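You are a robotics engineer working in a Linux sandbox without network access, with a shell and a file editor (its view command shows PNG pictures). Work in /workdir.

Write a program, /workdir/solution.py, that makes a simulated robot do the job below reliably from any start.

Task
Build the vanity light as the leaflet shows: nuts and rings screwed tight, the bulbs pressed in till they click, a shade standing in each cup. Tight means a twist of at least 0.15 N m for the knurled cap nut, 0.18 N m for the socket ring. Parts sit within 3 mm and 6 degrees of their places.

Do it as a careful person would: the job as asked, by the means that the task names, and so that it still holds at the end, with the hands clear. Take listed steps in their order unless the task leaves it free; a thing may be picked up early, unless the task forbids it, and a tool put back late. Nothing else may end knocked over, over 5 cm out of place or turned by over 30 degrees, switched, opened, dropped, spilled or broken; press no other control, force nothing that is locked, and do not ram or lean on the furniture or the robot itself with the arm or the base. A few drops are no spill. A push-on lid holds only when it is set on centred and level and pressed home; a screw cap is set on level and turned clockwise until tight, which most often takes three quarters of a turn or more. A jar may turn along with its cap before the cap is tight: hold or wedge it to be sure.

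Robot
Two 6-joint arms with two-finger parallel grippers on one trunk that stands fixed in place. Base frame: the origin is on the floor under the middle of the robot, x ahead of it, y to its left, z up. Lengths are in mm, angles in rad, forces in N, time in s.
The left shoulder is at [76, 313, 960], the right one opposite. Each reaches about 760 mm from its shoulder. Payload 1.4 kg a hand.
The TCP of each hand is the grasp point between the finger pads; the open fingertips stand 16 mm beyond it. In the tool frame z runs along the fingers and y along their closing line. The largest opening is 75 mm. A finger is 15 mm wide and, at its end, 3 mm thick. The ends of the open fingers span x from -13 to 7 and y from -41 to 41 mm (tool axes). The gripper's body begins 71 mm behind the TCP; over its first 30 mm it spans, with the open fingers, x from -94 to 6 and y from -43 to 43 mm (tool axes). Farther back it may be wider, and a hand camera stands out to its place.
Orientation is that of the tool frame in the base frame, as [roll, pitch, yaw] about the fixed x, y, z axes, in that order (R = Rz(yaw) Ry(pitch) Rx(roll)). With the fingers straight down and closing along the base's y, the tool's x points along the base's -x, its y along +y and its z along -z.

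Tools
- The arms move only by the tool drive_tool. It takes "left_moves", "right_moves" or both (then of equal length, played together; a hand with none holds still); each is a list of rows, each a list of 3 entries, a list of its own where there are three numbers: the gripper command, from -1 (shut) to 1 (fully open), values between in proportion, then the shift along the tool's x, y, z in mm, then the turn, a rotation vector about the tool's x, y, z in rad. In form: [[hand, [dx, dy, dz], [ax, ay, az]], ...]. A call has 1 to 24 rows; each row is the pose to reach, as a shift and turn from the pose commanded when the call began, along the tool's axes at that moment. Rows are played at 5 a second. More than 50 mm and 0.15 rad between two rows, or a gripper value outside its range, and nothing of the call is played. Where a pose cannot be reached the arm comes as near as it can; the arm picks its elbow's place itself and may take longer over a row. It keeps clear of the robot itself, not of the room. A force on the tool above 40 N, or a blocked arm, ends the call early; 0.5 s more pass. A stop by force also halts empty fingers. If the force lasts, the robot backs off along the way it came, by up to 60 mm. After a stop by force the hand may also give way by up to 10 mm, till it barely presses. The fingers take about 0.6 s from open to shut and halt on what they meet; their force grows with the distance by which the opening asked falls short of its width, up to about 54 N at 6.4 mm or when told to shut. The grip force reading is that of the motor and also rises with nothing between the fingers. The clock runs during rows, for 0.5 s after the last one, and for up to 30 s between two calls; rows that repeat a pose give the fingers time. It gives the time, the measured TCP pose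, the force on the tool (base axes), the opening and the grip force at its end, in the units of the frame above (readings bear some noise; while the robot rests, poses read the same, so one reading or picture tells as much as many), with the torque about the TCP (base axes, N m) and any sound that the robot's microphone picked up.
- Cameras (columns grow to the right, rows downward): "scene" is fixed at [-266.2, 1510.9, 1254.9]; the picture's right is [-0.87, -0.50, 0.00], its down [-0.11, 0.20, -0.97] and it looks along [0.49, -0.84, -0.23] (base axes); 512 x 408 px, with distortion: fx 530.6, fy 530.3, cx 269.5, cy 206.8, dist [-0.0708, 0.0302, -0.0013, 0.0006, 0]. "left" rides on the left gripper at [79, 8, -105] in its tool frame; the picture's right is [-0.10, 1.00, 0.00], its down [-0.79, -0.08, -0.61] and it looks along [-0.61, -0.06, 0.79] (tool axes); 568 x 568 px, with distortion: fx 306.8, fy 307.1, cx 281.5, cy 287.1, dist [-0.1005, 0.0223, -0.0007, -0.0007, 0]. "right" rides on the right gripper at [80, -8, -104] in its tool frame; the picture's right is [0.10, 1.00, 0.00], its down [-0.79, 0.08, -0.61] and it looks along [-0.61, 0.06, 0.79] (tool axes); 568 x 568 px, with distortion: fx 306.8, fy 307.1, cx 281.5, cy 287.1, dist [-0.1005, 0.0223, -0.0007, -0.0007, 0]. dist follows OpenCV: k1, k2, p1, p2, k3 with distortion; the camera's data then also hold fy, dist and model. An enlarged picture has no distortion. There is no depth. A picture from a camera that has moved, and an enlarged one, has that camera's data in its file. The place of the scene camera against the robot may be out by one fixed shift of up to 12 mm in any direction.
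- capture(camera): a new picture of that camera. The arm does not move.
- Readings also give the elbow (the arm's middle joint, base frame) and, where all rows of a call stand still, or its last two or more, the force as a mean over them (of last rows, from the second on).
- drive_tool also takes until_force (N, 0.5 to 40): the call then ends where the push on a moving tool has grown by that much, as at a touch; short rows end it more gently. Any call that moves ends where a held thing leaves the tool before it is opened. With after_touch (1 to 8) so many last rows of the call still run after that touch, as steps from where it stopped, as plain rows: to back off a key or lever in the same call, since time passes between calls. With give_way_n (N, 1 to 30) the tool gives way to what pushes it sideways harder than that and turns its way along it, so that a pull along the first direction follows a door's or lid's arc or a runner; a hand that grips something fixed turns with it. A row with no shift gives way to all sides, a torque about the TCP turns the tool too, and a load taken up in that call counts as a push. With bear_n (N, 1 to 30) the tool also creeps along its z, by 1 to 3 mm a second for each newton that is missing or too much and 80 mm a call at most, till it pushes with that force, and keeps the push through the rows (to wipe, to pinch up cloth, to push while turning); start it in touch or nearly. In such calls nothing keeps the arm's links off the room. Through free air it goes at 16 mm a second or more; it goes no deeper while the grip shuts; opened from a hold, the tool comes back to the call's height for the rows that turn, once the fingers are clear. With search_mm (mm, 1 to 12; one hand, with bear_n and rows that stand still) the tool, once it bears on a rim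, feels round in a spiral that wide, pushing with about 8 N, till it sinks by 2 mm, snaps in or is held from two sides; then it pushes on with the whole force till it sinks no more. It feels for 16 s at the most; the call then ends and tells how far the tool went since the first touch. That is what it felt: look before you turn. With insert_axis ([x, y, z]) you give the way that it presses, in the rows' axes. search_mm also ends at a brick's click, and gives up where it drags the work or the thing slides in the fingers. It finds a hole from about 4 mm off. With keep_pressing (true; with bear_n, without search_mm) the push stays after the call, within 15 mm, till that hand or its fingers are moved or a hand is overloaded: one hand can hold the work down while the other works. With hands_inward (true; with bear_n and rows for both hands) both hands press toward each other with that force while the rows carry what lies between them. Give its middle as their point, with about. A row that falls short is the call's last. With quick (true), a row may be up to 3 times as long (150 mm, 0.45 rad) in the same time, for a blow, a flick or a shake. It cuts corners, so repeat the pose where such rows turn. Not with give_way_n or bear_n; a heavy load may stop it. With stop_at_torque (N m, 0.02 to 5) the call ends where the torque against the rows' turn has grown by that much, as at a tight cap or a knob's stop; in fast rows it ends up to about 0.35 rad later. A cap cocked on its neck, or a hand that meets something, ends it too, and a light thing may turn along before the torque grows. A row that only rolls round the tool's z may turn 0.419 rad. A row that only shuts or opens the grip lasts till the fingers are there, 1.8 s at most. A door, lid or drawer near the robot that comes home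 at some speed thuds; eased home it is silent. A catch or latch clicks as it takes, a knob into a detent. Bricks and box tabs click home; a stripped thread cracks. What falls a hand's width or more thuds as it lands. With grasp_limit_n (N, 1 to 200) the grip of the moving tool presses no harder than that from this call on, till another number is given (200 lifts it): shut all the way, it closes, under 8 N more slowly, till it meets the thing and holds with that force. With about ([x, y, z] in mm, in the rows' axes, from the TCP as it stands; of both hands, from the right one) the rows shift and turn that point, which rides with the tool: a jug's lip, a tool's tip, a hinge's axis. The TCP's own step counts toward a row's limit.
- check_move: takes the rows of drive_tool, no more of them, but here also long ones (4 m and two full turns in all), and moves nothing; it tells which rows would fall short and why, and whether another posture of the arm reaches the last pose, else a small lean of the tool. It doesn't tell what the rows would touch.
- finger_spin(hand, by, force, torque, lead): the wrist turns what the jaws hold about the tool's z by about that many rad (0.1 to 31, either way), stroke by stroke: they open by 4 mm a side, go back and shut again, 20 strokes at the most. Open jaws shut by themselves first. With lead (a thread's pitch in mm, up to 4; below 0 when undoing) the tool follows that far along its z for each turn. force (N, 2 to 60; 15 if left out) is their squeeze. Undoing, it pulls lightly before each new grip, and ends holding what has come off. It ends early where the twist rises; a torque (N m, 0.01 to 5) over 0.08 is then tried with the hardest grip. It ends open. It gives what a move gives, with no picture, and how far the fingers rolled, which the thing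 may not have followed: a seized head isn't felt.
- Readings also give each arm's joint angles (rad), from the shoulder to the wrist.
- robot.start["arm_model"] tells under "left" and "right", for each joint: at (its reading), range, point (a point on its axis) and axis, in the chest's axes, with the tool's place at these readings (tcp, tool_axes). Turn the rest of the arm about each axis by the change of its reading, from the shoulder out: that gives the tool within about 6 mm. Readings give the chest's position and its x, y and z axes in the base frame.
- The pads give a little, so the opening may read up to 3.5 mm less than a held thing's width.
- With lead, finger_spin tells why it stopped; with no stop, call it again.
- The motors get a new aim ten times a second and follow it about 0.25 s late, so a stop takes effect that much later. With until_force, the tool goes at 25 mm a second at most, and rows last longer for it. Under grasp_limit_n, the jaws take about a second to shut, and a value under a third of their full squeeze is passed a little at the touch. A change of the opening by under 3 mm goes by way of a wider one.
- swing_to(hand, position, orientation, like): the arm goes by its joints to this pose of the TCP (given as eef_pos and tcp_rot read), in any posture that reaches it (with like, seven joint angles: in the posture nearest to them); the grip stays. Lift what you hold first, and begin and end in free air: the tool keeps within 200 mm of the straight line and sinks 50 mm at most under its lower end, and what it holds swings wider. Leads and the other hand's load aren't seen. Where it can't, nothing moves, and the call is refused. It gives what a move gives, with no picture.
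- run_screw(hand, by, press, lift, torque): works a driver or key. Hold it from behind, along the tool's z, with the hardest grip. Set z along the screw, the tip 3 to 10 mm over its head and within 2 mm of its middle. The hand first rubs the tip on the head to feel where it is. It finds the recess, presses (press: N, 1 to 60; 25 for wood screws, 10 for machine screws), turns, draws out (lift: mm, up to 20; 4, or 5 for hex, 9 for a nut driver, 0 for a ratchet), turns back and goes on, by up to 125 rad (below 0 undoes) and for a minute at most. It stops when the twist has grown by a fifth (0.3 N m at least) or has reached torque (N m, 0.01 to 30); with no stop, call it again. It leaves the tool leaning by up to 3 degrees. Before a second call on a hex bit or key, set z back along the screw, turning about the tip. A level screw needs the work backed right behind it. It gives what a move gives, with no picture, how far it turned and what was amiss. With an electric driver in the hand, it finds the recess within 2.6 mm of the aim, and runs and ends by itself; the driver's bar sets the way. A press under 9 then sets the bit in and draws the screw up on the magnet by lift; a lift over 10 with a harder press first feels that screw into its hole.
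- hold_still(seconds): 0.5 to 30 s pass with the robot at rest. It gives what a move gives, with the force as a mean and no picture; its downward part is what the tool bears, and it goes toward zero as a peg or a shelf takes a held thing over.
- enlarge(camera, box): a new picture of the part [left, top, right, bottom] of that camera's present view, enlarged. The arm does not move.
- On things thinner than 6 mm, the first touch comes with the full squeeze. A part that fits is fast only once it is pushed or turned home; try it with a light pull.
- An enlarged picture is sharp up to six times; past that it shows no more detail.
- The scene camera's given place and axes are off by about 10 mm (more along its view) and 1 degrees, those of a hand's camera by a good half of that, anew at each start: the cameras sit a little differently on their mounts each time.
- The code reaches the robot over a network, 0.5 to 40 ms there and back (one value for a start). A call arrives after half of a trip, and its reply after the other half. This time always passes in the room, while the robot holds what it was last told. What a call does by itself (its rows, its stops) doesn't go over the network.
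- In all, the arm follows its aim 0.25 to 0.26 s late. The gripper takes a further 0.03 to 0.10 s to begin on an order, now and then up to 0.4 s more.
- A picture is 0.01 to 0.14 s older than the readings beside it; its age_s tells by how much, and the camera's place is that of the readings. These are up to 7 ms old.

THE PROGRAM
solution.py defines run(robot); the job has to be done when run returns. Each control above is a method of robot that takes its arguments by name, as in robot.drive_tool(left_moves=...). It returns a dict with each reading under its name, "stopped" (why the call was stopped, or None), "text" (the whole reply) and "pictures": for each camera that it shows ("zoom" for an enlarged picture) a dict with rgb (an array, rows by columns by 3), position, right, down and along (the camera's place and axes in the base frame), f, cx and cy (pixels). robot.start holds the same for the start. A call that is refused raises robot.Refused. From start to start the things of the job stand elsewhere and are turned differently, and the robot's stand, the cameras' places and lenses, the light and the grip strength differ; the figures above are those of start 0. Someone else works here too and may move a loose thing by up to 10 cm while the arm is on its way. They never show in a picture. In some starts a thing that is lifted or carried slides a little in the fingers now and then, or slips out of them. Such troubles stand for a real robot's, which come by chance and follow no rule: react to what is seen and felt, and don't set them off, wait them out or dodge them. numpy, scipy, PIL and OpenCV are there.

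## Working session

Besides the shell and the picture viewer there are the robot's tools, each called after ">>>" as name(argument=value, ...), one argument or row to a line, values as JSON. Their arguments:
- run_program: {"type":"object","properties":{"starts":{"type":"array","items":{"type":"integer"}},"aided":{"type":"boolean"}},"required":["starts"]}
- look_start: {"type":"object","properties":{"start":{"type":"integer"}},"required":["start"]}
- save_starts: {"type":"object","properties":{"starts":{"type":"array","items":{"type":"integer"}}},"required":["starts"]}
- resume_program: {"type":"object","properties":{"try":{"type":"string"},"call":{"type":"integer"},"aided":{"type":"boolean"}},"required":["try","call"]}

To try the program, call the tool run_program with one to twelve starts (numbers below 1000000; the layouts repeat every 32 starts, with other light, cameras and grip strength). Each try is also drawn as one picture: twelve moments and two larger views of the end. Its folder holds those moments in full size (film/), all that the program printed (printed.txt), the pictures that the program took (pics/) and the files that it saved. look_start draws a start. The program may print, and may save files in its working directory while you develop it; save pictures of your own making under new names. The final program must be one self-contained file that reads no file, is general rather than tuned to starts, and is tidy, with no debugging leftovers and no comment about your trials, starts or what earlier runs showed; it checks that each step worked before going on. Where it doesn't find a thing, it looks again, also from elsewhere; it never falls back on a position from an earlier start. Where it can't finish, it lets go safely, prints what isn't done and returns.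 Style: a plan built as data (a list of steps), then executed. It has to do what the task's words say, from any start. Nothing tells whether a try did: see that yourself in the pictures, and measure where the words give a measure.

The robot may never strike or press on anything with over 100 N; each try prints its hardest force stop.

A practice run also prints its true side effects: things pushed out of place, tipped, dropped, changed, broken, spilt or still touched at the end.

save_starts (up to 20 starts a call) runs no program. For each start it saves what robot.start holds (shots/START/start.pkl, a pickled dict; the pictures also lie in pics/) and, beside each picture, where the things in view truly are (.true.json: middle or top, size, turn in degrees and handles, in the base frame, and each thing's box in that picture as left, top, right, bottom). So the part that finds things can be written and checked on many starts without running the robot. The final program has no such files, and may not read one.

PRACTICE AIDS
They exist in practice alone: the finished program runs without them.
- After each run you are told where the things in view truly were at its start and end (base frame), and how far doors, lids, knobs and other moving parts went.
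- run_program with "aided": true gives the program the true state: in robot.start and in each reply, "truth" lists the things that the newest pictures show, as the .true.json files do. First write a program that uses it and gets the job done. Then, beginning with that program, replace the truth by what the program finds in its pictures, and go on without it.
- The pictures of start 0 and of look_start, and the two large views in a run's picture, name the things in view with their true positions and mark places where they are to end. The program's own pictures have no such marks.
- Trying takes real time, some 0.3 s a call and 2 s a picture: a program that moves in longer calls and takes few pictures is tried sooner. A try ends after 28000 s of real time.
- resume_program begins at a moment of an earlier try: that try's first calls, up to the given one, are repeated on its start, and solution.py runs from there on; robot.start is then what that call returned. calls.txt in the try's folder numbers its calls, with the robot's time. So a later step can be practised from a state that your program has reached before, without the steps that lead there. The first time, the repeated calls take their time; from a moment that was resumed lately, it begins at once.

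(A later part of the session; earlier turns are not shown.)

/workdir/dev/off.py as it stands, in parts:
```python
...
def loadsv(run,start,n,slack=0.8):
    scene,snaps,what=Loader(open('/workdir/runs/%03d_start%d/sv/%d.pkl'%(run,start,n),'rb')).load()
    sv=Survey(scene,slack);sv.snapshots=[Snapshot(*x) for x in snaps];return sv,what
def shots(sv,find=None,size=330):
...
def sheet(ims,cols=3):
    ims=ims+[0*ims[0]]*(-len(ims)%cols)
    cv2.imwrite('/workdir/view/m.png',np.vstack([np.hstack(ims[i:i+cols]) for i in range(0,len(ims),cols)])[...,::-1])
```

```bash
cd /workdir/dev; for s in 71 78 64 73 66 68 69 76; do echo "== $s"; grep -a 'PRINT\|BAR \|TRUTH\|FOUND\|missing\|detour' ../runs/036_start$s/log.txt | tr -s ' ' | sed 's/array//g' | cut -c1-135 | head -14; done
```

```text
== 71
 40 61.0 BAR [('0.69', ([355., -95., 739.]), ([ 0.03, 0. , 1. ]))]
 40 61.0 TRUTH ([362.0, -94.0, 744.0], 0, -91.0)
 50 105.4 FOUND 0.57 [ 430. 64. 749.] [ 0. -0.03 1. ] True 3
 50 105.4 FOUND 0.57 [ 430. 64. 749.] [-0.04 -0.03 1. ] True 3
 50 105.4 >> missing [] 
 82 148.4 PRINT DROP bar(377,1,867) 5 13
 85 151.7 PRINT put on the bar at +0 mm: dropped for a test
 124 214.5 BAR [('0.69', ([ 377., 1., 739.]), ([ 0., 0., 1.]))]
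 124 214.5 TRUTH ([383.0, 1.0, 744.0], 0, -90.0)
 124 214.5 >> missing [] 
 173 308.3 PRINT END True 308.30 cpu 70
== 78
 40 60.8 BAR [('0.78', ([422., -4., 740.]), ([ 0., -0., 1.]))]
 40 60.8 TRUTH ([424.0, -3.0, 744.0], 0, -90.0)
 40 60.8 >> missing [] 
 55 105.7 PRINT put on the bar at +0 mm: the left hand lost its hold
 94 168.6 BAR [('0.72', ([ 375., 35., 740.]), ([ 0.03, 0. , 1. ]))]
 94 168.6 TRUTH ([378.0, 37.0, 744.0], 0, -91.0)
 94 168.6 >> missing [] 
 105 193.6 PRINT DROP bar(473,-68,844) 6 12
 108 195.6 PRINT put on the bar at +0 mm: dropped for a test
 206 346.5 BAR [('0.64', ([481., -68., 760.]), ([-0.12, -0.01, 0.99]))]
 206 346.5 TRUTH ([484.0, -67.0, 764.0], 0, -87.0)
 219 393.7 FOUND 0.34 [ 551. -162. 751.] [-0.98 0.21 0. ] True 4
 219 393.7 FOUND 0.34 [ 551. -162. 751.] [-0.97 0.23 0. ] True 4
 233 441.3 FOUND 0.35 [ 859. -357. 764.] [-0.3 -0.96 0. ] False 2
== 64
 40 60.1 BAR [('0.77', ([ 376., 43., 740.]), ([ 0.01, -0. , 1. ]))]
 40 60.1 TRUTH ([380.0, 45.0, 744.0], 0, -90.0)
 40 60.1 >> missing [] 
 72 131.8 PRINT DROP bar(588,22,865) 12 13
 75 133.8 PRINT put on the bar at +0 mm: dropped for a test
 114 196.9 BAR [('0.45', ([ 588., 16., 758.]), ([ 0.09, 0.03, 1. ]))]
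 114 196.9 TRUTH ([654.0, 7.0, 766.0], 123, -90.0)
 114 196.9 >> missing ['bar'] 
 152 262.5 BAR [('0.33', ([ 650., 3., 763.]), ([-0.58, -0.04, 0.81]))]
 152 262.5 TRUTH ([654.0, 7.0, 766.0], 123, -90.0)
 152 262.5 >> missing ['bar'] 
 192 343.1 BAR [('0.38', ([ 654., 2., 758.]), ([-0.59, 0.02, 0.81]))]
 192 343.1 TRUTH ([654.0, 7.0, 766.0], 123, -90.0)
 192 343.1 >> missing ['bar'] 
== 73
 40 58.5 BAR [('0.72', ([363., -22., 739.]), ([-0., 0., 1.]))]
 40 58.5 TRUTH ([369.0, -19.0, 744.0], 0, -88.0)
 40 58.5 >> missing [] 
 44 86.4 PRINT put on the bar at +0 mm: the bar is not where it should be
 92 163.2 BAR [('0.70', ([347., -60., 739.]), ([-0.05, -0. , 1. ]))]
 92 163.2 TRUTH ([354.0, -57.0, 744.0], 0, -89.0)
 92 163.2 >> missing [] 
 124 219.6 PRINT DROP bar(447,-37,843) 6 11
 127 221.6 PRINT put on the bar at +0 mm: dropped for a test
 207 344.3 BAR [('0.76', ([434., -50., 760.]), ([-0.03, 0.02, 1. ]))]
 207 344.3 TRUTH ([442.0, -46.0, 764.0], 1, -107.0)
 217 391.1 FOUND 0.66 [ 409. 84. 748.] [ 0.98 -0.22 0. ] True 3
 217 391.1 FOUND 0.66 [ 409. 84. 748.] [ 0.98 -0.22 0. ] True 3
 233 430.7 FOUND 0.30 [459. -96. 757.] [-0.95 0.01 -0.32] False 5
== 66
 40 61.8 BAR [('0.73', ([314., -76., 740.]), ([-0.06, 0. , 1. ]))]
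 40 61.8 TRUTH ([311.0, -72.0, 744.0], 0, -90.0)
 40 61.8 >> missing [] 
 51 98.5 PRINT DROP bar(526,-83,854) 9 10
 54 102.2 PRINT put on the bar at +0 mm: dropped for a test
 131 220.6 BAR [('0.73', ([448., -79., 759.]), ([-0.07, 0.07, 0.99]))]
 131 220.6 TRUTH ([445.0, -73.0, 764.0], 175, -104.0)
 146 266.7 FOUND 0.50 [494. -18. 754.] [-0.03 -1. 0.09] True 5
 146 266.7 FOUND 0.24 [500. -13. 751.] [-0.2 -0.97 0.12] True 5
 153 291.2 FOUND 0.30 [ 784. -443. 765.] [ 0.01 0.99 0.11] False 2
 153 291.2 FOUND 0.29 [ 810. -451. 753.] [-0.01 -0.89 0.46] False 2
 163 305.0 FOUND 0.45 [ 762. -371. 781.] [ 0. 0.59 0.81] False 3
 163 305.0 FOUND 0.44 [ 762. -372. 782.] [ 0. 0.59 0.81] False 3
 171 316.8 FOUND 0.33 [ 274. -408. 752.] [-0.99 0.01 -0.11] False 2
== 68
 40 61.8 BAR [('0.73', ([330., -79., 740.]), ([ 0.02, 0. , 1. ]))]
 40 61.8 TRUTH ([328.0, -80.0, 744.0], 0, -90.0)
 40 61.8 >> missing [] 
 51 98.9 PRINT DROP bar(430,-88,837) 4 8
 54 102.1 PRINT put on the bar at +0 mm: dropped for a test
 111 191.2 BAR [('0.72', ([438., -88., 763.]), ([-0.02, 0.03, 1. ]))]
 111 191.2 TRUTH ([436.0, -90.0, 768.0], 2, -93.0)
 120 230.5 FOUND 0.69 [ 384. -255. 749.] [-0.99 -0.14 0. ] True 3
 120 230.5 FOUND 0.68 [ 384. -255. 748.] [-0.99 -0.14 0. ] True 3
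 129 261.4 FOUND 0.66 [ 601. -352. 753.] [-0.03 0.01 1. ] False 3
 129 261.4 FOUND 0.65 [ 601. -352. 753.] [-0.03 0.01 1. ] False 3
 129 261.4 >> missing ['ring'] 
 183 398.6 FOUND 0.47 [ 831. -429. 759.] [ 0. -1. 0.01] True 2
 183 398.6 FOUND 0.43 [ 780. -427. 765.] [ 0. -0.99 0.12] False 2
== 69
 40 63.3 BAR [('0.73', ([321., -30., 739.]), ([-0.02, -0. , 1. ]))]
 40 63.3 TRUTH ([328.0, -30.0, 744.0], 0, -90.0)
 49 103.1 FOUND 0.61 [484. -41. 767.] [ 0. -0. 1.] True 3
 49 103.1 FOUND 0.61 [484. -41. 767.] [ 0. -0. 1.] True 3
 49 103.1 >> missing [] 
 60 123.3 PRINT DROP bar(458,-57,840) 5 8
 63 125.4 PRINT put on the bar at +0 mm: dropped for a test
 129 228.3 BAR [('0.68', ([444., -70., 753.]), ([-0.01, 0. , 1. ]))]
 129 228.3 TRUTH ([451.0, -71.0, 758.0], 0, -102.0)
 138 269.4 FOUND 0.65 [487. -61. 748.] [-0.13 -0.99 0. ] True 3
 138 269.4 FOUND 0.65 [487. -61. 749.] [-0.13 -0.99 0. ] True 3
 138 269.4 >> missing [] 
 166 323.3 PRINT END True 323.30 cpu 110
== 76
 40 63.7 BAR [('0.73', ([309., -39., 739.]), ([-0.05, -0. , 1. ]))]
 40 63.7 TRUTH ([309.0, -40.0, 744.0], 0, -89.0)
 40 63.7 >> missing [] 
 51 101.0 PRINT DROP bar(491,-17,864) 8 10
 54 103.1 PRINT put on the bar at +0 mm: dropped for a test
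 121 207.5 BAR [('0.74', ([462., -16., 764.]), ([-0.04, 0.03, 1. ]))]
 121 207.5 TRUTH ([463.0, -17.0, 769.0], 2, -79.0)
 131 252.7 FOUND 0.75 [ 389. -165. 764.] [-0.99 -0.16 0.01] True 3
 131 252.7 FOUND 0.67 [ 389. -165. 764.] [-0.99 -0.16 0.01] True 3
 138 277.3 FOUND 0.28 [ 834. -380. 750.] [-0. 0.93 0.37] False 2
 138 277.3 FOUND 0.22 [ 799. -359. 769.] [-0. -0.76 0.65] False 2
 153 323.5 FOUND 0.30 [ 584. -105. 753.] [-0.79 0. -0.61] False 5
 153 323.5 FOUND 0.27 [ 585. -102. 754.] [-0.78 0. -0.62] True 5
 153 323.5 >> missing ['sleeve'] 
```

```bash
cd /workdir/dev; W=190 ./lg 36 64 225 245 | head -32; ls ../runs/036_start68/sv ../runs/036_start66/sv | tr '\n' ' '; cat > r6.py <<'E'
exec(open('/workdir/dev/off.py').read())
sv,sus=loadsv(36,68,183);ims=shots(sv,sus,400)[:2]
sv,k=loadsv(36,64,114,.3);ims+=[shots(sv,None,400)[i] for i in (2,7)]
sv,k=loadsv(36,66,131,.3);ims+=[shots(sv,None,400)[i] for i in (3,4)]
sv,sus=loadsv(36,68,129);ims+=shots(sv,sus,400)[:1]
sv,sus=loadsv(36,78,219);ims+=shots(sv,sus,400)[:1]
sheet(ims,4)
E
cd tmp; python3 ../r6.py
```

```text
 225 410.9 mv r 5 at [567 -240 956] asked [-82 98 -195 -325 -44 105] err [-2 3 -7 -4 -0 3] [2.4 -0.8 1 ] lag [-3 18 -12 -11 -11 8] F [-5.3 -1.3 -2.1] w 74.90
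 226 410.9 see r wide bas0.79
 227 414.4 mv r 12 at [488 -292 956] asked [-118 -136 182 283 313 1236] err [-0 1 1 4 1 -6] [-1.3 0.3 -0.9] lag [-4 -28 12 11 10 17] F [6.0 0.1 2.0] w 74.90
 228 414.4 see r wide bas0.67
 229 416.6 mv r 6 at [527 -218 924] asked [140 52 51 -325 -59 -600] err [4 8 -1 3 -5 2] [-0.7 0.8 -3.4] lag [1 13 14 -18 -6 -13] F [-1.8 0.4 0.5] w 74.90
 230 416.6 see r wide bas0.82
 230 416.6 FALLEN? bar
 230 416.6 BAR [('0.48' array([586. 16. 761]) array([0.1 -0  1 ]))]
 230 416.6 TRUTH ([654.0 7.0 766.0] 123 -90.0)
 230 416.6 >> missing [] 
 230 416.6 scene ['base(587,15,739)' 'shade(515,-199,739)' 'shade(378,-214,739)' 'shade(484,-289,739)' 'cup(559,296,739)' 'cup(434,271,739)' 'cup(726,305,739)' 'sleeve(520,227,739)' 'ring(51
 230 416.6 >> seat [-0.22 -1.12 -8.56] TRUE [64 -13] foot 0 tilt 123 yaw -90 BEL [-0.7 0.2] 21.2
 230 416.6 fetch bar 0.0
 230 416.6 >> choice left 25.55 -0.00 [-59 -2.06 10.25] 
 230 416.6 pick left bar(586,16,761) 
 231 428.4 mv r 11 at [297 -450 1021] asked [-692 -609 426 344 -96 8] err [-4 -14 10 1 -2 10] [-3.3 -0 1.2] lag [-1 -13 3 14 -9 1] F [4.2 -1.5 2.2] w 74.90
 232 432.4 mv l 16 at [571 72 891] asked [-893 1000 -927 -57 151 2441] err [-11 32 -80 15 1 -1] [7.6 -8.9 6.5] lag [6 -11 61 -30 10 12] F [-8.9 3.8 -1.0] w 71.50
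 232 432.4 check_around left 
 233 432.4 see l wide bas0.72 cup0.71 cup0.71 cup0.62 sle0.78 rin0.78 sle0.86 sle0.80 nut0.75 bul0.66 bul0.62 bul0.77 bar0.54
 234 434.5 mv l 4 at [579 74 810] asked [10 96 125 -187 -1 1] err [-0 -5 16 -15 -2 4] [0.2 -0.5 -1.2] lag [5 26 -3 0 -9 7] F [0.9 -1.4 0.4] w 71.50
 235 434.5 see l wide bar0.31
 235 434.5 see l wide bar0.61
 236 436.6 mv l 5 at [592 72 779] asked [6 147 -158 9 -2 -7] err [-1 -15 22 -10 -2 -3] [-0.9 -0.5 2.1] lag [5 36 -41 25 -9 -8] F [-10.3 3.4 0.4] w 71.50
 237 436.6 see l wide bar0.48
 238 437.9 mv l 3 at [591 72 776] asked [0 16 0 0 0 0] err [-1 -12 7 -5 0 2] [1.3 -0.9 4.7] lag [1 33 -10 5 -0 -2] F [-10.3 3.9 2.5] w 71.40
 242 441.6 >> grasp [-0.04 1.42 -3.28 0.23 0.3 -0.04] 
 243 443.0 grip l (0 50) 51.50 54.70
 244 444.9 mv l 4 at [585 70 778] asked [-3 -74 -9 83 0 3] err [-1 58 20 -80 -3 -1] [3.8 -2.6 -34.2] lag [-3 -98 -46 83 -13 15] F [14.2 -4.1 -15.2] w 51.50
 245 444.9 see l wide bas0.47 bar0.40
../runs/036_start66/sv: 131.pkl 146.pkl 153.pkl 163.pkl 171.pkl 185.pkl  ../runs/036_start68/sv: 111.pkl 120.pkl 129.pkl 176.pkl 183.pkl Traceback (most recent call last):
  File "/workdir/dev/tmp/../r6.py", line 6, in <module>
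    sv,sus=loadsv(36,78,219);ims+=shots(sv,sus,400)[:1]
                                  ~~~~~^^^^^^^^^^^^
  File "<string>", line 20, in shots
AttributeError: 'str' object has no attribute 'kind'. Did you mean: 'find'?
```

View /workdir/view/m.png

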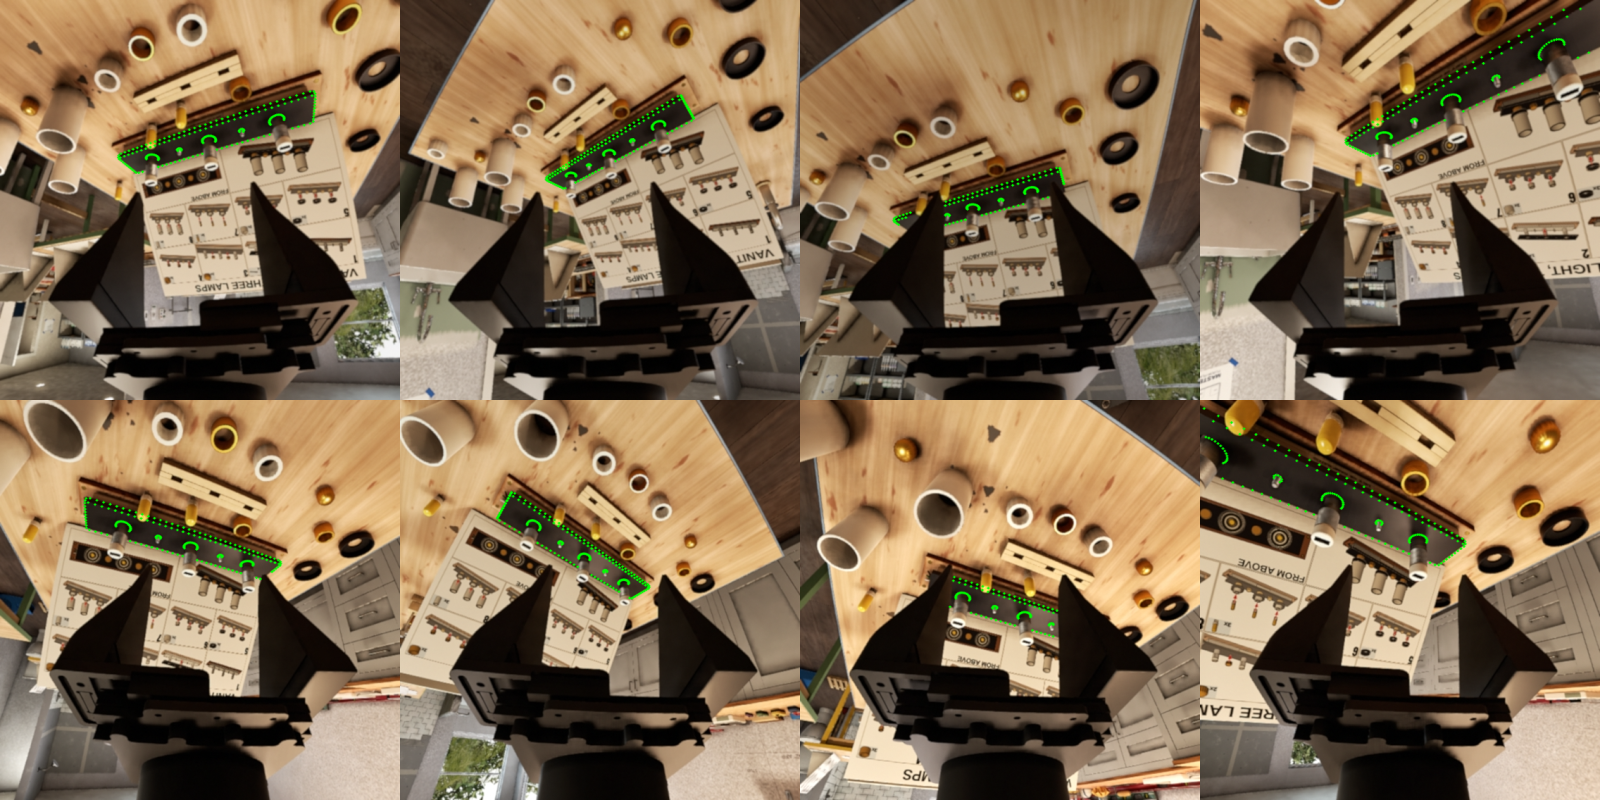

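```bash
cd /workdir/dev; wc -l src/*.py; ls; ls ../runs | tail -12
```

```text
   169 src/a_geometry.py
   255 src/b_shapes.py
   157 src/c_vision.py
    98 src/d_belief.py
   308 src/e_arm.py
   135 src/f_scene.py
   288 src/g_survey.py
   305 src/h_planning.py
   486 src/i_skills.py
    79 src/j_plan.py
  2280 total
_e.py
build.py
c1.pkl
c1.py
c2.py
c3.py
c3_14.pkl
c3_2.pkl
c3_9.pkl
c4.py
ed.py
f1.py
f2.py
f3.py
g1.pkl
g1.py
g2.py
g3.pkl
g3.py
gfit.py
harness.py
k1.py
k2.py
k3.py
kin.py
kin0.py
lg
lib.py
mont.py
off.py
ov.py
p1.py
p10.py
p11.py
p12.py
p13.py
p14.py
p2.py
p3.py
p4.py
p5.py
p6.py
p7.py
p8.py
p9.py
q1.py
q10.py
q2.py
q3.py
q4.py
q5.py
q6.py
q7.py
q8.pkl
q8.py
q9.py
r1.pkl
r1.py
r2.py
r3.py
r4.py
r5.py
r6.py
r7.py
s1.py
s2.py
s3.py
s4.py
sm
src
src_v1
src_v2
src_v3
src_v4
src_v5
src_v6
src_v7
t1.py
t2.py
t3.py
t4.py
t5.py
tile.py
tmp
tr
u.py
v1.py
v2.py
v3.py
v4.py
v5.py
v6.py
vis0.py
x1.py
x10.py
x11.py
x12.py
x13.py
x14.py
x15.py
x2.py
x3.py
x4.py
x5.py
x6.py
x7.py
x8.py
x9.py
x_survey.py
xfull.py
034_start43
034_start44
034_start46
035_start7
036_start64
036_start66
036_start68
036_start69
036_start71
036_start73
036_start76
036_start78
```

```bash
cd /workdir/dev; cat src/g_survey.py
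```

```text
# --------------------------------------------------------------------------
# Finding things whose place is unknown, in many views at once
# --------------------------------------------------------------------------

Snapshot = namedtuple('Snapshot', 'view from_base hands')
Find = namedtuple('Find', 'quality kind where')

TILE, CELL = 48.0, 3.0
SURVEY_FIT, CLOSE_FIT = 0.45, 0.36
TUMBLED = np.repeat([2.5, 0.17], 3)  # the spread of a guess for a part that is not upright
GOLDEN_CORE = {'nut': 8 * UP, 'bulb': 35 * UP}


def grid(*ranges):
    return [values.ravel() for values in np.meshgrid(*ranges, indexing='ij')]


def tipped(kind, tilt):
    """A part tilted from upright, with its middle over the origin and its lowest point level with it."""
    where = pose(rotation=about(LEFT, tilt)) @ pose(-BOUNDS[kind][0])
    return shifted(where, -carry(where, SHAPES[kind].skin())[:, 2].min() * UP)


def fallen_poses(kind):
    """The ways in which a part can lie when it does not stand upright."""
    tilts = {'bulb': (1.57, 1.15), 'nut': (1.57, 2.3), 'cup': ()}.get(kind, (1.57,))
    yaws = np.arange(0, 2 * np.pi if kind in ('bulb', 'nut') else np.pi, np.pi / 8)
    poses = [pose(rotation=about(UP, yaw)) @ tipped(kind, tilt) for tilt in tilts for yaw in yaws]
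    return poses + [tipped(kind, np.pi)] * (kind == 'cup')


def perched_poses(kind):
    """A part in all attitudes, with its middle at the origin."""
    tilts = np.arange(0, 1.6 if kind in TWO_WAY else 3.2, np.pi / 8)
    return [pose(rotation=about(UP, yaw) @ about(LEFT, tilt)) @ pose(-BOUNDS[kind][0])
            for tilt in tilts for yaw in np.linspace(0, 2 * np.pi, int(1 + 15 * np.sin(tilt)), endpoint=False)]


def goldenness(views, points):
    """From 0 for wood to 1 for brass or yellow: how the points look on average."""
    return np.mean([np.clip((view.yellow(carry(inverse(camera), points)) - view.wood) / 0.7, 0, 1)
                    for view, camera, _ in views], 0)


class Survey:
    """Pictures from several places, each with its camera's pose relative to the base."""

    def __init__(self, scene, slack=0.3):
        """The cameras' places may be off by about `slack` mm."""
        self.scene, self.snapshots = scene, []
        self.slack = np.diag([slack, slack, slack, 0, 0, 0]) ** 2

    def keep(self, view):
        camera = view.arm.camera.pose()
        view.fields.clear()
        table = carry(inverse(camera) @ self.scene.base.pose(), np.c_[tuple(grid(range(-320, 321, 20), range(-270, 0, 20), [0]))])
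        table = table[view.contains(table)]
        view.wood, view.light = np.median([view.yellow(table), view.colours(table)[:, 0]], 1) if len(table) else (0.35, 200)
        self.snapshots.append(Snapshot(view, inverse(self.scene.base.pose()) @ camera, self.scene.hands(camera)))

    def views_of(self, points, radius, count, share=0.6):
        """The nearest views that show a share of the points, with their cameras and blockers."""
        middle, found = points.mean(0), []
        cameras = self.scene.base.pose() @ np.array([snapshot.from_base for snapshot in self.snapshots]).reshape(-1, 4, 4)
        for i in np.argsort(length(cameras[:, :3, 3] - middle)):
            view, _, hands = self.snapshots[i]
            seen = carry(inverse(cameras[i]), points)
            shown = view.contains(seen, 10)
            if shown.mean() > share and len(found) < count:
                blockers = hands + self.scene.blockers(cameras[i], middle, radius)
                for shape, from_camera in blockers:
                    shown &= ~shape.hides(carry(from_camera, seen), from_camera[:3, 3])
                if shown.mean() > share:
                    found.append((view, cameras[i], blockers))
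        return found

    def views_of_part(self, kind, where, count):
        return self.views_of(carry(where, SHAPES[kind].skin()[::5]) + 3 * UP, BOUNDS[kind][1] + 10, count, 0.45)

    def polish(self, kind, where, root, views):
        """Tries ever closer poses around a guess in all views at once; `root` spans how far off it may be."""
        for step in (1, 0.7, 0.5, 0.3):
            twists = step * self.scene.random.normal(size=(300, 6)) @ root.T * [1, 1, 1, 1, 1, kind == 'bar']
            trials, merit = np.vstack([[where], where @ twisted(twists)]), np.zeros(301)
            for view, camera, blockers in views:
                outline = view.outline(SHAPES[kind], inverse(camera) @ where, blockers)
                if len(outline.points) >= FEWEST_EDGES:
                    few = slice(None, None, len(outline.points) // 60 + 1)
                    pixels = view.project(carry(inverse(camera) @ trials, outline.points[few]))
                    merit += view.agreement(pixels, outline.normals[few], max(1, step * np.median(length(outline.motion[:, :3])) * 1.5)).mean(1)
            where = trials[merit.argmax()]
        return where

    def fit(self, kind, where, spread, rough=True):
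        """Refines a guessed pose over the views and rates it."""
        root = adjoint(inverse(where) @ pose(carry(where, BOUNDS[kind][0]))) * spread
        covariance, slack, views = root @ root.T, self.slack, self.views_of_part(kind, where, 7)
        if rough and spread[3] > 0.05:
            where, covariance = self.polish(kind, where, root, views), covariance / 6
        for _ in range(2):
            ratings = []
            for view, camera, blockers in views:
                sighting = track(view, SHAPES[kind], inverse(camera) @ where, covariance + slack, blockers, 1500)
                if sighting:
                    ratings.append((sighting.quality, min(sighting.count, 60)))
                if sighting and sighting.quality > 0.3:
                    information = np.linalg.solve(np.eye(6) + sighting.information @ slack, sighting.information)
                    gain = np.linalg.solve(np.eye(6) + covariance @ information, covariance)
                    step = twist_of(inverse(where) @ camera @ sighting.pose)
                    where = where @ twisted(covariance @ np.linalg.solve(covariance + slack + 1e-10 * np.eye(6), step))
                    covariance = gain
            quality = sum(q * n for q, n in ratings) / (sum(n for _, n in ratings) + 20)
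            if quality < 0.25:
                break
        if kind in TWO_WAY and where[:3, 2] @ (UP - AHEAD) < 0:
            where = where @ pose(2 * BOUNDS[kind][0], about(AHEAD, np.pi))
        return Find(quality, kind, where)

    def tiles(self):
        """Patches of free table: the cells of each and the views that show it."""
        across = np.arange(0, TILE, CELL)
        patch = np.c_[tuple(grid(across, across, [0]))]
        found = []
        for corner in zip(*grid(np.arange(0, 560, TILE), np.arange(-360, 360, TILE), [0])):
            cells = carry(self.scene.table.pose(), patch + corner)
            cells = cells[self.scene.room_at(cells + 14 * UP) > 1.5]
            views = self.views_of(cells[::7] + 12 * UP, TILE, 6) if len(cells) else []
            if views:
                found.append((cells, views))
        return found

    def perches(self, kind):
        """Like `tiles`, but cubes of the space in which a part would touch the lamp or the rack."""
        across = np.arange(0, TILE, CELL + 1)
        cube = np.c_[tuple(grid(across, across, across))]
        solids = [thing for thing in self.scene.things if thing.fitted or thing.kind in ('base', 'rack')]
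        found = []
        for corner in zip(*grid(np.arange(-216, 216, TILE), np.arange(-120, 72, TILE), np.arange(6, 150, TILE))):
            cells = carry(self.scene.base.pose(), cube + corner)
            gaps = self.scene.gap_at(cells, solids)
            near = (gaps < BOUNDS[kind][1]) & (self.scene.beside(cells, self.scene.loose()) > 3)
            outside = cells[near & (gaps > 5)]
            views = self.views_of(outside[::7], TILE, 6) if len(outside) else []
            if views:
                found.append((cells[near], views))
        return found

    @staticmethod
    def best_cell(kind, rest, cells, views):
        """The score and pose of the cell at which a part in this resting pose best explains the views."""
        if kind in GOLDEN_CORE:
            cells = cells[goldenness(views, cells + carry(rest, GOLDEN_CORE[kind])) > 0.45]
        if not len(cells):
            return 0, rest
        middle, scores = cells.mean(0), [np.zeros(len(cells))]
        for view, camera, _ in views:
            seen = inverse(camera) @ shifted(rest, middle)
            outline = view.outline(SHAPES[kind], seen, [])
            if len(outline.points) >= FEWEST_EDGES:
                few = np.linspace(0, len(outline.points) - 1, 36).astype(int)
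                points = carry(seen, outline.points[few]) + ((cells - middle) @ camera[:3, :3])[:, None]
                blur = max(1.4, view.focal[0] / length(seen[:3, 3]))
                scores.append(view.agreement(view.project(points), outline.normals[few], blur).mean(1))
        score = np.sum(scores, 0) / (len(scores) - 0.5)
        return score.max(), shifted(rest, cells[score.argmax()])

    def search(self, kind, rests, tiles, spread, count):
        """Fits the most promising guesses for one kind of part, only a few at any one place."""
        guesses = [self.best_cell(kind, rest, cells, views) for cells, views in tiles for rest in rests]
        guesses.sort(key=lambda guess: -guess[0])
        chosen, middles, axes = [], np.zeros((0, 3)), np.zeros((0, 3))
        for score, where in guesses:
            middle = carry(where, BOUNDS[kind][0])
            gaps = length(middles - middle)
            new = (np.hypot(gaps, 30 * length(axes - where[:3, 2])) > 8).all() and (gaps < 15).sum() < 4
            if new and len(chosen) < count and score > 0.12:
                chosen.append(where)
                middles, axes = np.vstack([middles, middle]), np.vstack([axes, where[:3, 2]])
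        return [self.refine(kind, where, spread) for where in chosen]

    def refine(self, kind, where, spread):
        """Like `fit`, but a promising bulb is also tried in all turns about its own axis."""
        find = self.fit(kind, where, spread)
        if kind != 'bulb' or find.quality < FAIR_FIT:
            return find
        spread = np.maximum(np.minimum(spread / 2, [9, 9, 9, 0.04, 0.04, 0.04]), np.r_[0, 0, 0, 0.2 * np.abs(find.where[:3, 2])])
        spins = pose(rotation=about(UP, np.arange(6) * np.pi / 6))
        return max((self.fit(kind, find.where @ spin, spread, False) for spin in spins), key=lambda fit: fit.quality)

    def has_room(self, kind, where):
        """Whether a part can be here: on something, not in it, and not where a similar part is."""
        middle, radius = BOUNDS[kind]
        skin = carry(where, SHAPES[kind].skin())
        twins = [thing for thing in self.scene.things
                 if 0.7 < thing.radius / radius < 1.4 and length(thing.middle() - carry(where, middle)) < 9]
        gap = min(self.scene.gap_at(skin).min(), skin[:, 2].min() - self.scene.base.pose()[2, 3])
        return not twins and -4 < gap < 4

    def accept(self, finds, missing, enough=SURVEY_FIT):
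        """Adds the best finds that do not overlap to the scene and takes them off the missing list."""
        for quality, kind, where in sorted(finds, key=lambda find: -find.quality):
            if kind in missing and quality > enough and self.has_room(kind, where):
                missing.remove(kind)
                self.scene.add(kind, where, resting_spread(kind, where, 1.2), self.scene.base)

    def refit(self, thing, where, spread, enough):
        """Fits a known thing anew from a guess; says if it was found."""
        self.scene.things.remove(thing)
        find = self.fit(thing.kind, where, spread)
        self.scene.things.append(thing)
        if find.quality > enough:
            thing.put(find.where, resting_spread(thing.kind, find.where, 1), self.scene.base)
        return find.quality > enough

    def darkness(self, points):
        """From 0 for wood to 1 for black: how the points look on average."""
        total, count = 0, 1
        for view, from_base, _ in self.snapshots:
            seen = carry(inverse(self.scene.base.pose() @ from_base), points)
            shown = view.contains(seen)
            total, count = total + shown * np.clip(2.2 - 3.3 * view.colours(seen)[..., 0] / view.light, 0, 1), count + shown
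        return total / count

    def find_bar(self):
        """Lets a swarm of poses drift to where the views are dark on the bar and light around it."""
        face = np.c_[tuple(grid(np.linspace(-159, 159, 9), (-22, 0, 22), [BAR_THICKNESS]))]
        around = np.c_[np.r_[face[::3, 0], face[::3, 0], -180, 180], np.repeat([-42, 42, 0], [9, 9, 2]), np.full(20, BAR_THICKNESS)]
        ahead, aside, up, yaws = grid(np.arange(0, 450, 30), np.arange(-300, 301, 40), (5, 35), np.arange(0, np.pi, 0.2))
        swarm = self.scene.table.pose() @ pose(np.c_[ahead, aside, up], about(UP, yaws))
        solids = [thing for thing in self.scene.things if thing.kind in ('table', 'base', 'rack')]
        for step in 0.75 ** np.arange(9):
            points = carry(swarm, face)
            merit = (self.darkness(points) * (self.scene.gap_at(points, solids) > 4)).mean(1) - self.darkness(carry(swarm, around)).mean(1)
            best = swarm[np.argsort(-merit)[:40]]
            strays = step * self.scene.random.normal(size=(20, 40, 6)) * [20, 12, 14, 0.15, 0.1, 0.08]
            swarm = np.vstack([best, *(best @ twisted(strays))])
        level = pose(best[0, :3, 3] * [1, 1, 0] + self.scene.base.pose()[2, 3] * UP, about(UP, np.arctan2(*best[0, 1::-1, 0])))
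        rests = [level, shifted(level, RACK_TOP * UP), shifted(self.scene.base.pose(), FITS['bar'].seat * UP)]
        tumbled = [*best[:8], *shifted(self.scene.base.pose(), np.outer(np.linspace(PAN_TOP + 12, SOCKET_TOP, 5), UP))]
        return ([self.fit('bar', where, on_table(5, 0.03)) for where in rests]
                + [self.fit('bar', where, [4, 3, 5, 0.1, 0.03, 0.02]) for where in tumbled])

    def find_upright(self, missing):
        """Looks for parts that stand on the table, the large ones first as they hide others."""
        for kinds in (('shade', 'cup'), ('ring', 'sleeve'), FOOT_RADIUS):
            sought = sorted(set(missing) & set(kinds))
            tiles = self.tiles() if sought else []
            self.accept([find for kind in sought for find in self.search(
                kind, [np.eye(4)], tiles, on_table(2), missing.count(kind) + 6)], missing)

    def suspects(self, kind):
        """The likeliest places of a part that has fallen: first on the table, then on the lamp."""
        tried = np.zeros((0, 3))
        for rests, perched in (([np.eye(4)] + fallen_poses(kind), False), (perched_poses(kind), True)):
            finds = self.search(kind, rests, self.perches(kind) if perched else self.tiles(), TUMBLED, 24)
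            enough = len(tried) + 3
            for find in sorted(finds, key=lambda find: -find.quality):
                middle = carry(find.where, BOUNDS[kind][0])
                new = len(tried) < enough and (length(tried - middle) > 15).all()
                if new and find.quality > FAIR_FIT and self.has_room(kind, find.where):
                    tried = np.vstack([tried, middle])
                    yield find

    def find_near(self, suspect):
        """Seeks a part in all attitudes around the place where it is suspected."""
        kind, middle = suspect.kind, carry(suspect.where, BOUNDS[suspect.kind][0])
        across = np.arange(-TILE / 2, TILE / 2 + 1, CELL)
        cells = middle + np.c_[tuple(grid(across, across, across))]
        views, table = self.views_of_part(kind, suspect.where, 6), self.scene.base.pose()[2, 3]
        if not views:
            return []
        floor = cells[::len(across)] * [1, 1, 0] + table * UP
        finds = self.search(kind, perched_poses(kind), [(cells[cells[:, 2] > table + 5], views)], TUMBLED, 12)
        finds = sorted(finds, key=lambda find: -find.quality)[:3] + [suspect]
        return (self.search(kind, [np.eye(4)], [(floor, views)], on_table(2), 2)
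                + finds[:-1] + [self.refine(kind, find.where, TUMBLED / 2) for find in finds])


def is_upright(where):
    return abs(where[2, 2]) > 0.98


def resting_spread(kind, where, shift):
    if is_upright(where):
        return on_table(shift, 0.01 if kind in ('bar', 'rack') else 0.002)
    return np.array([shift, shift, 1, 0.04, 0.04, 0.06])
```

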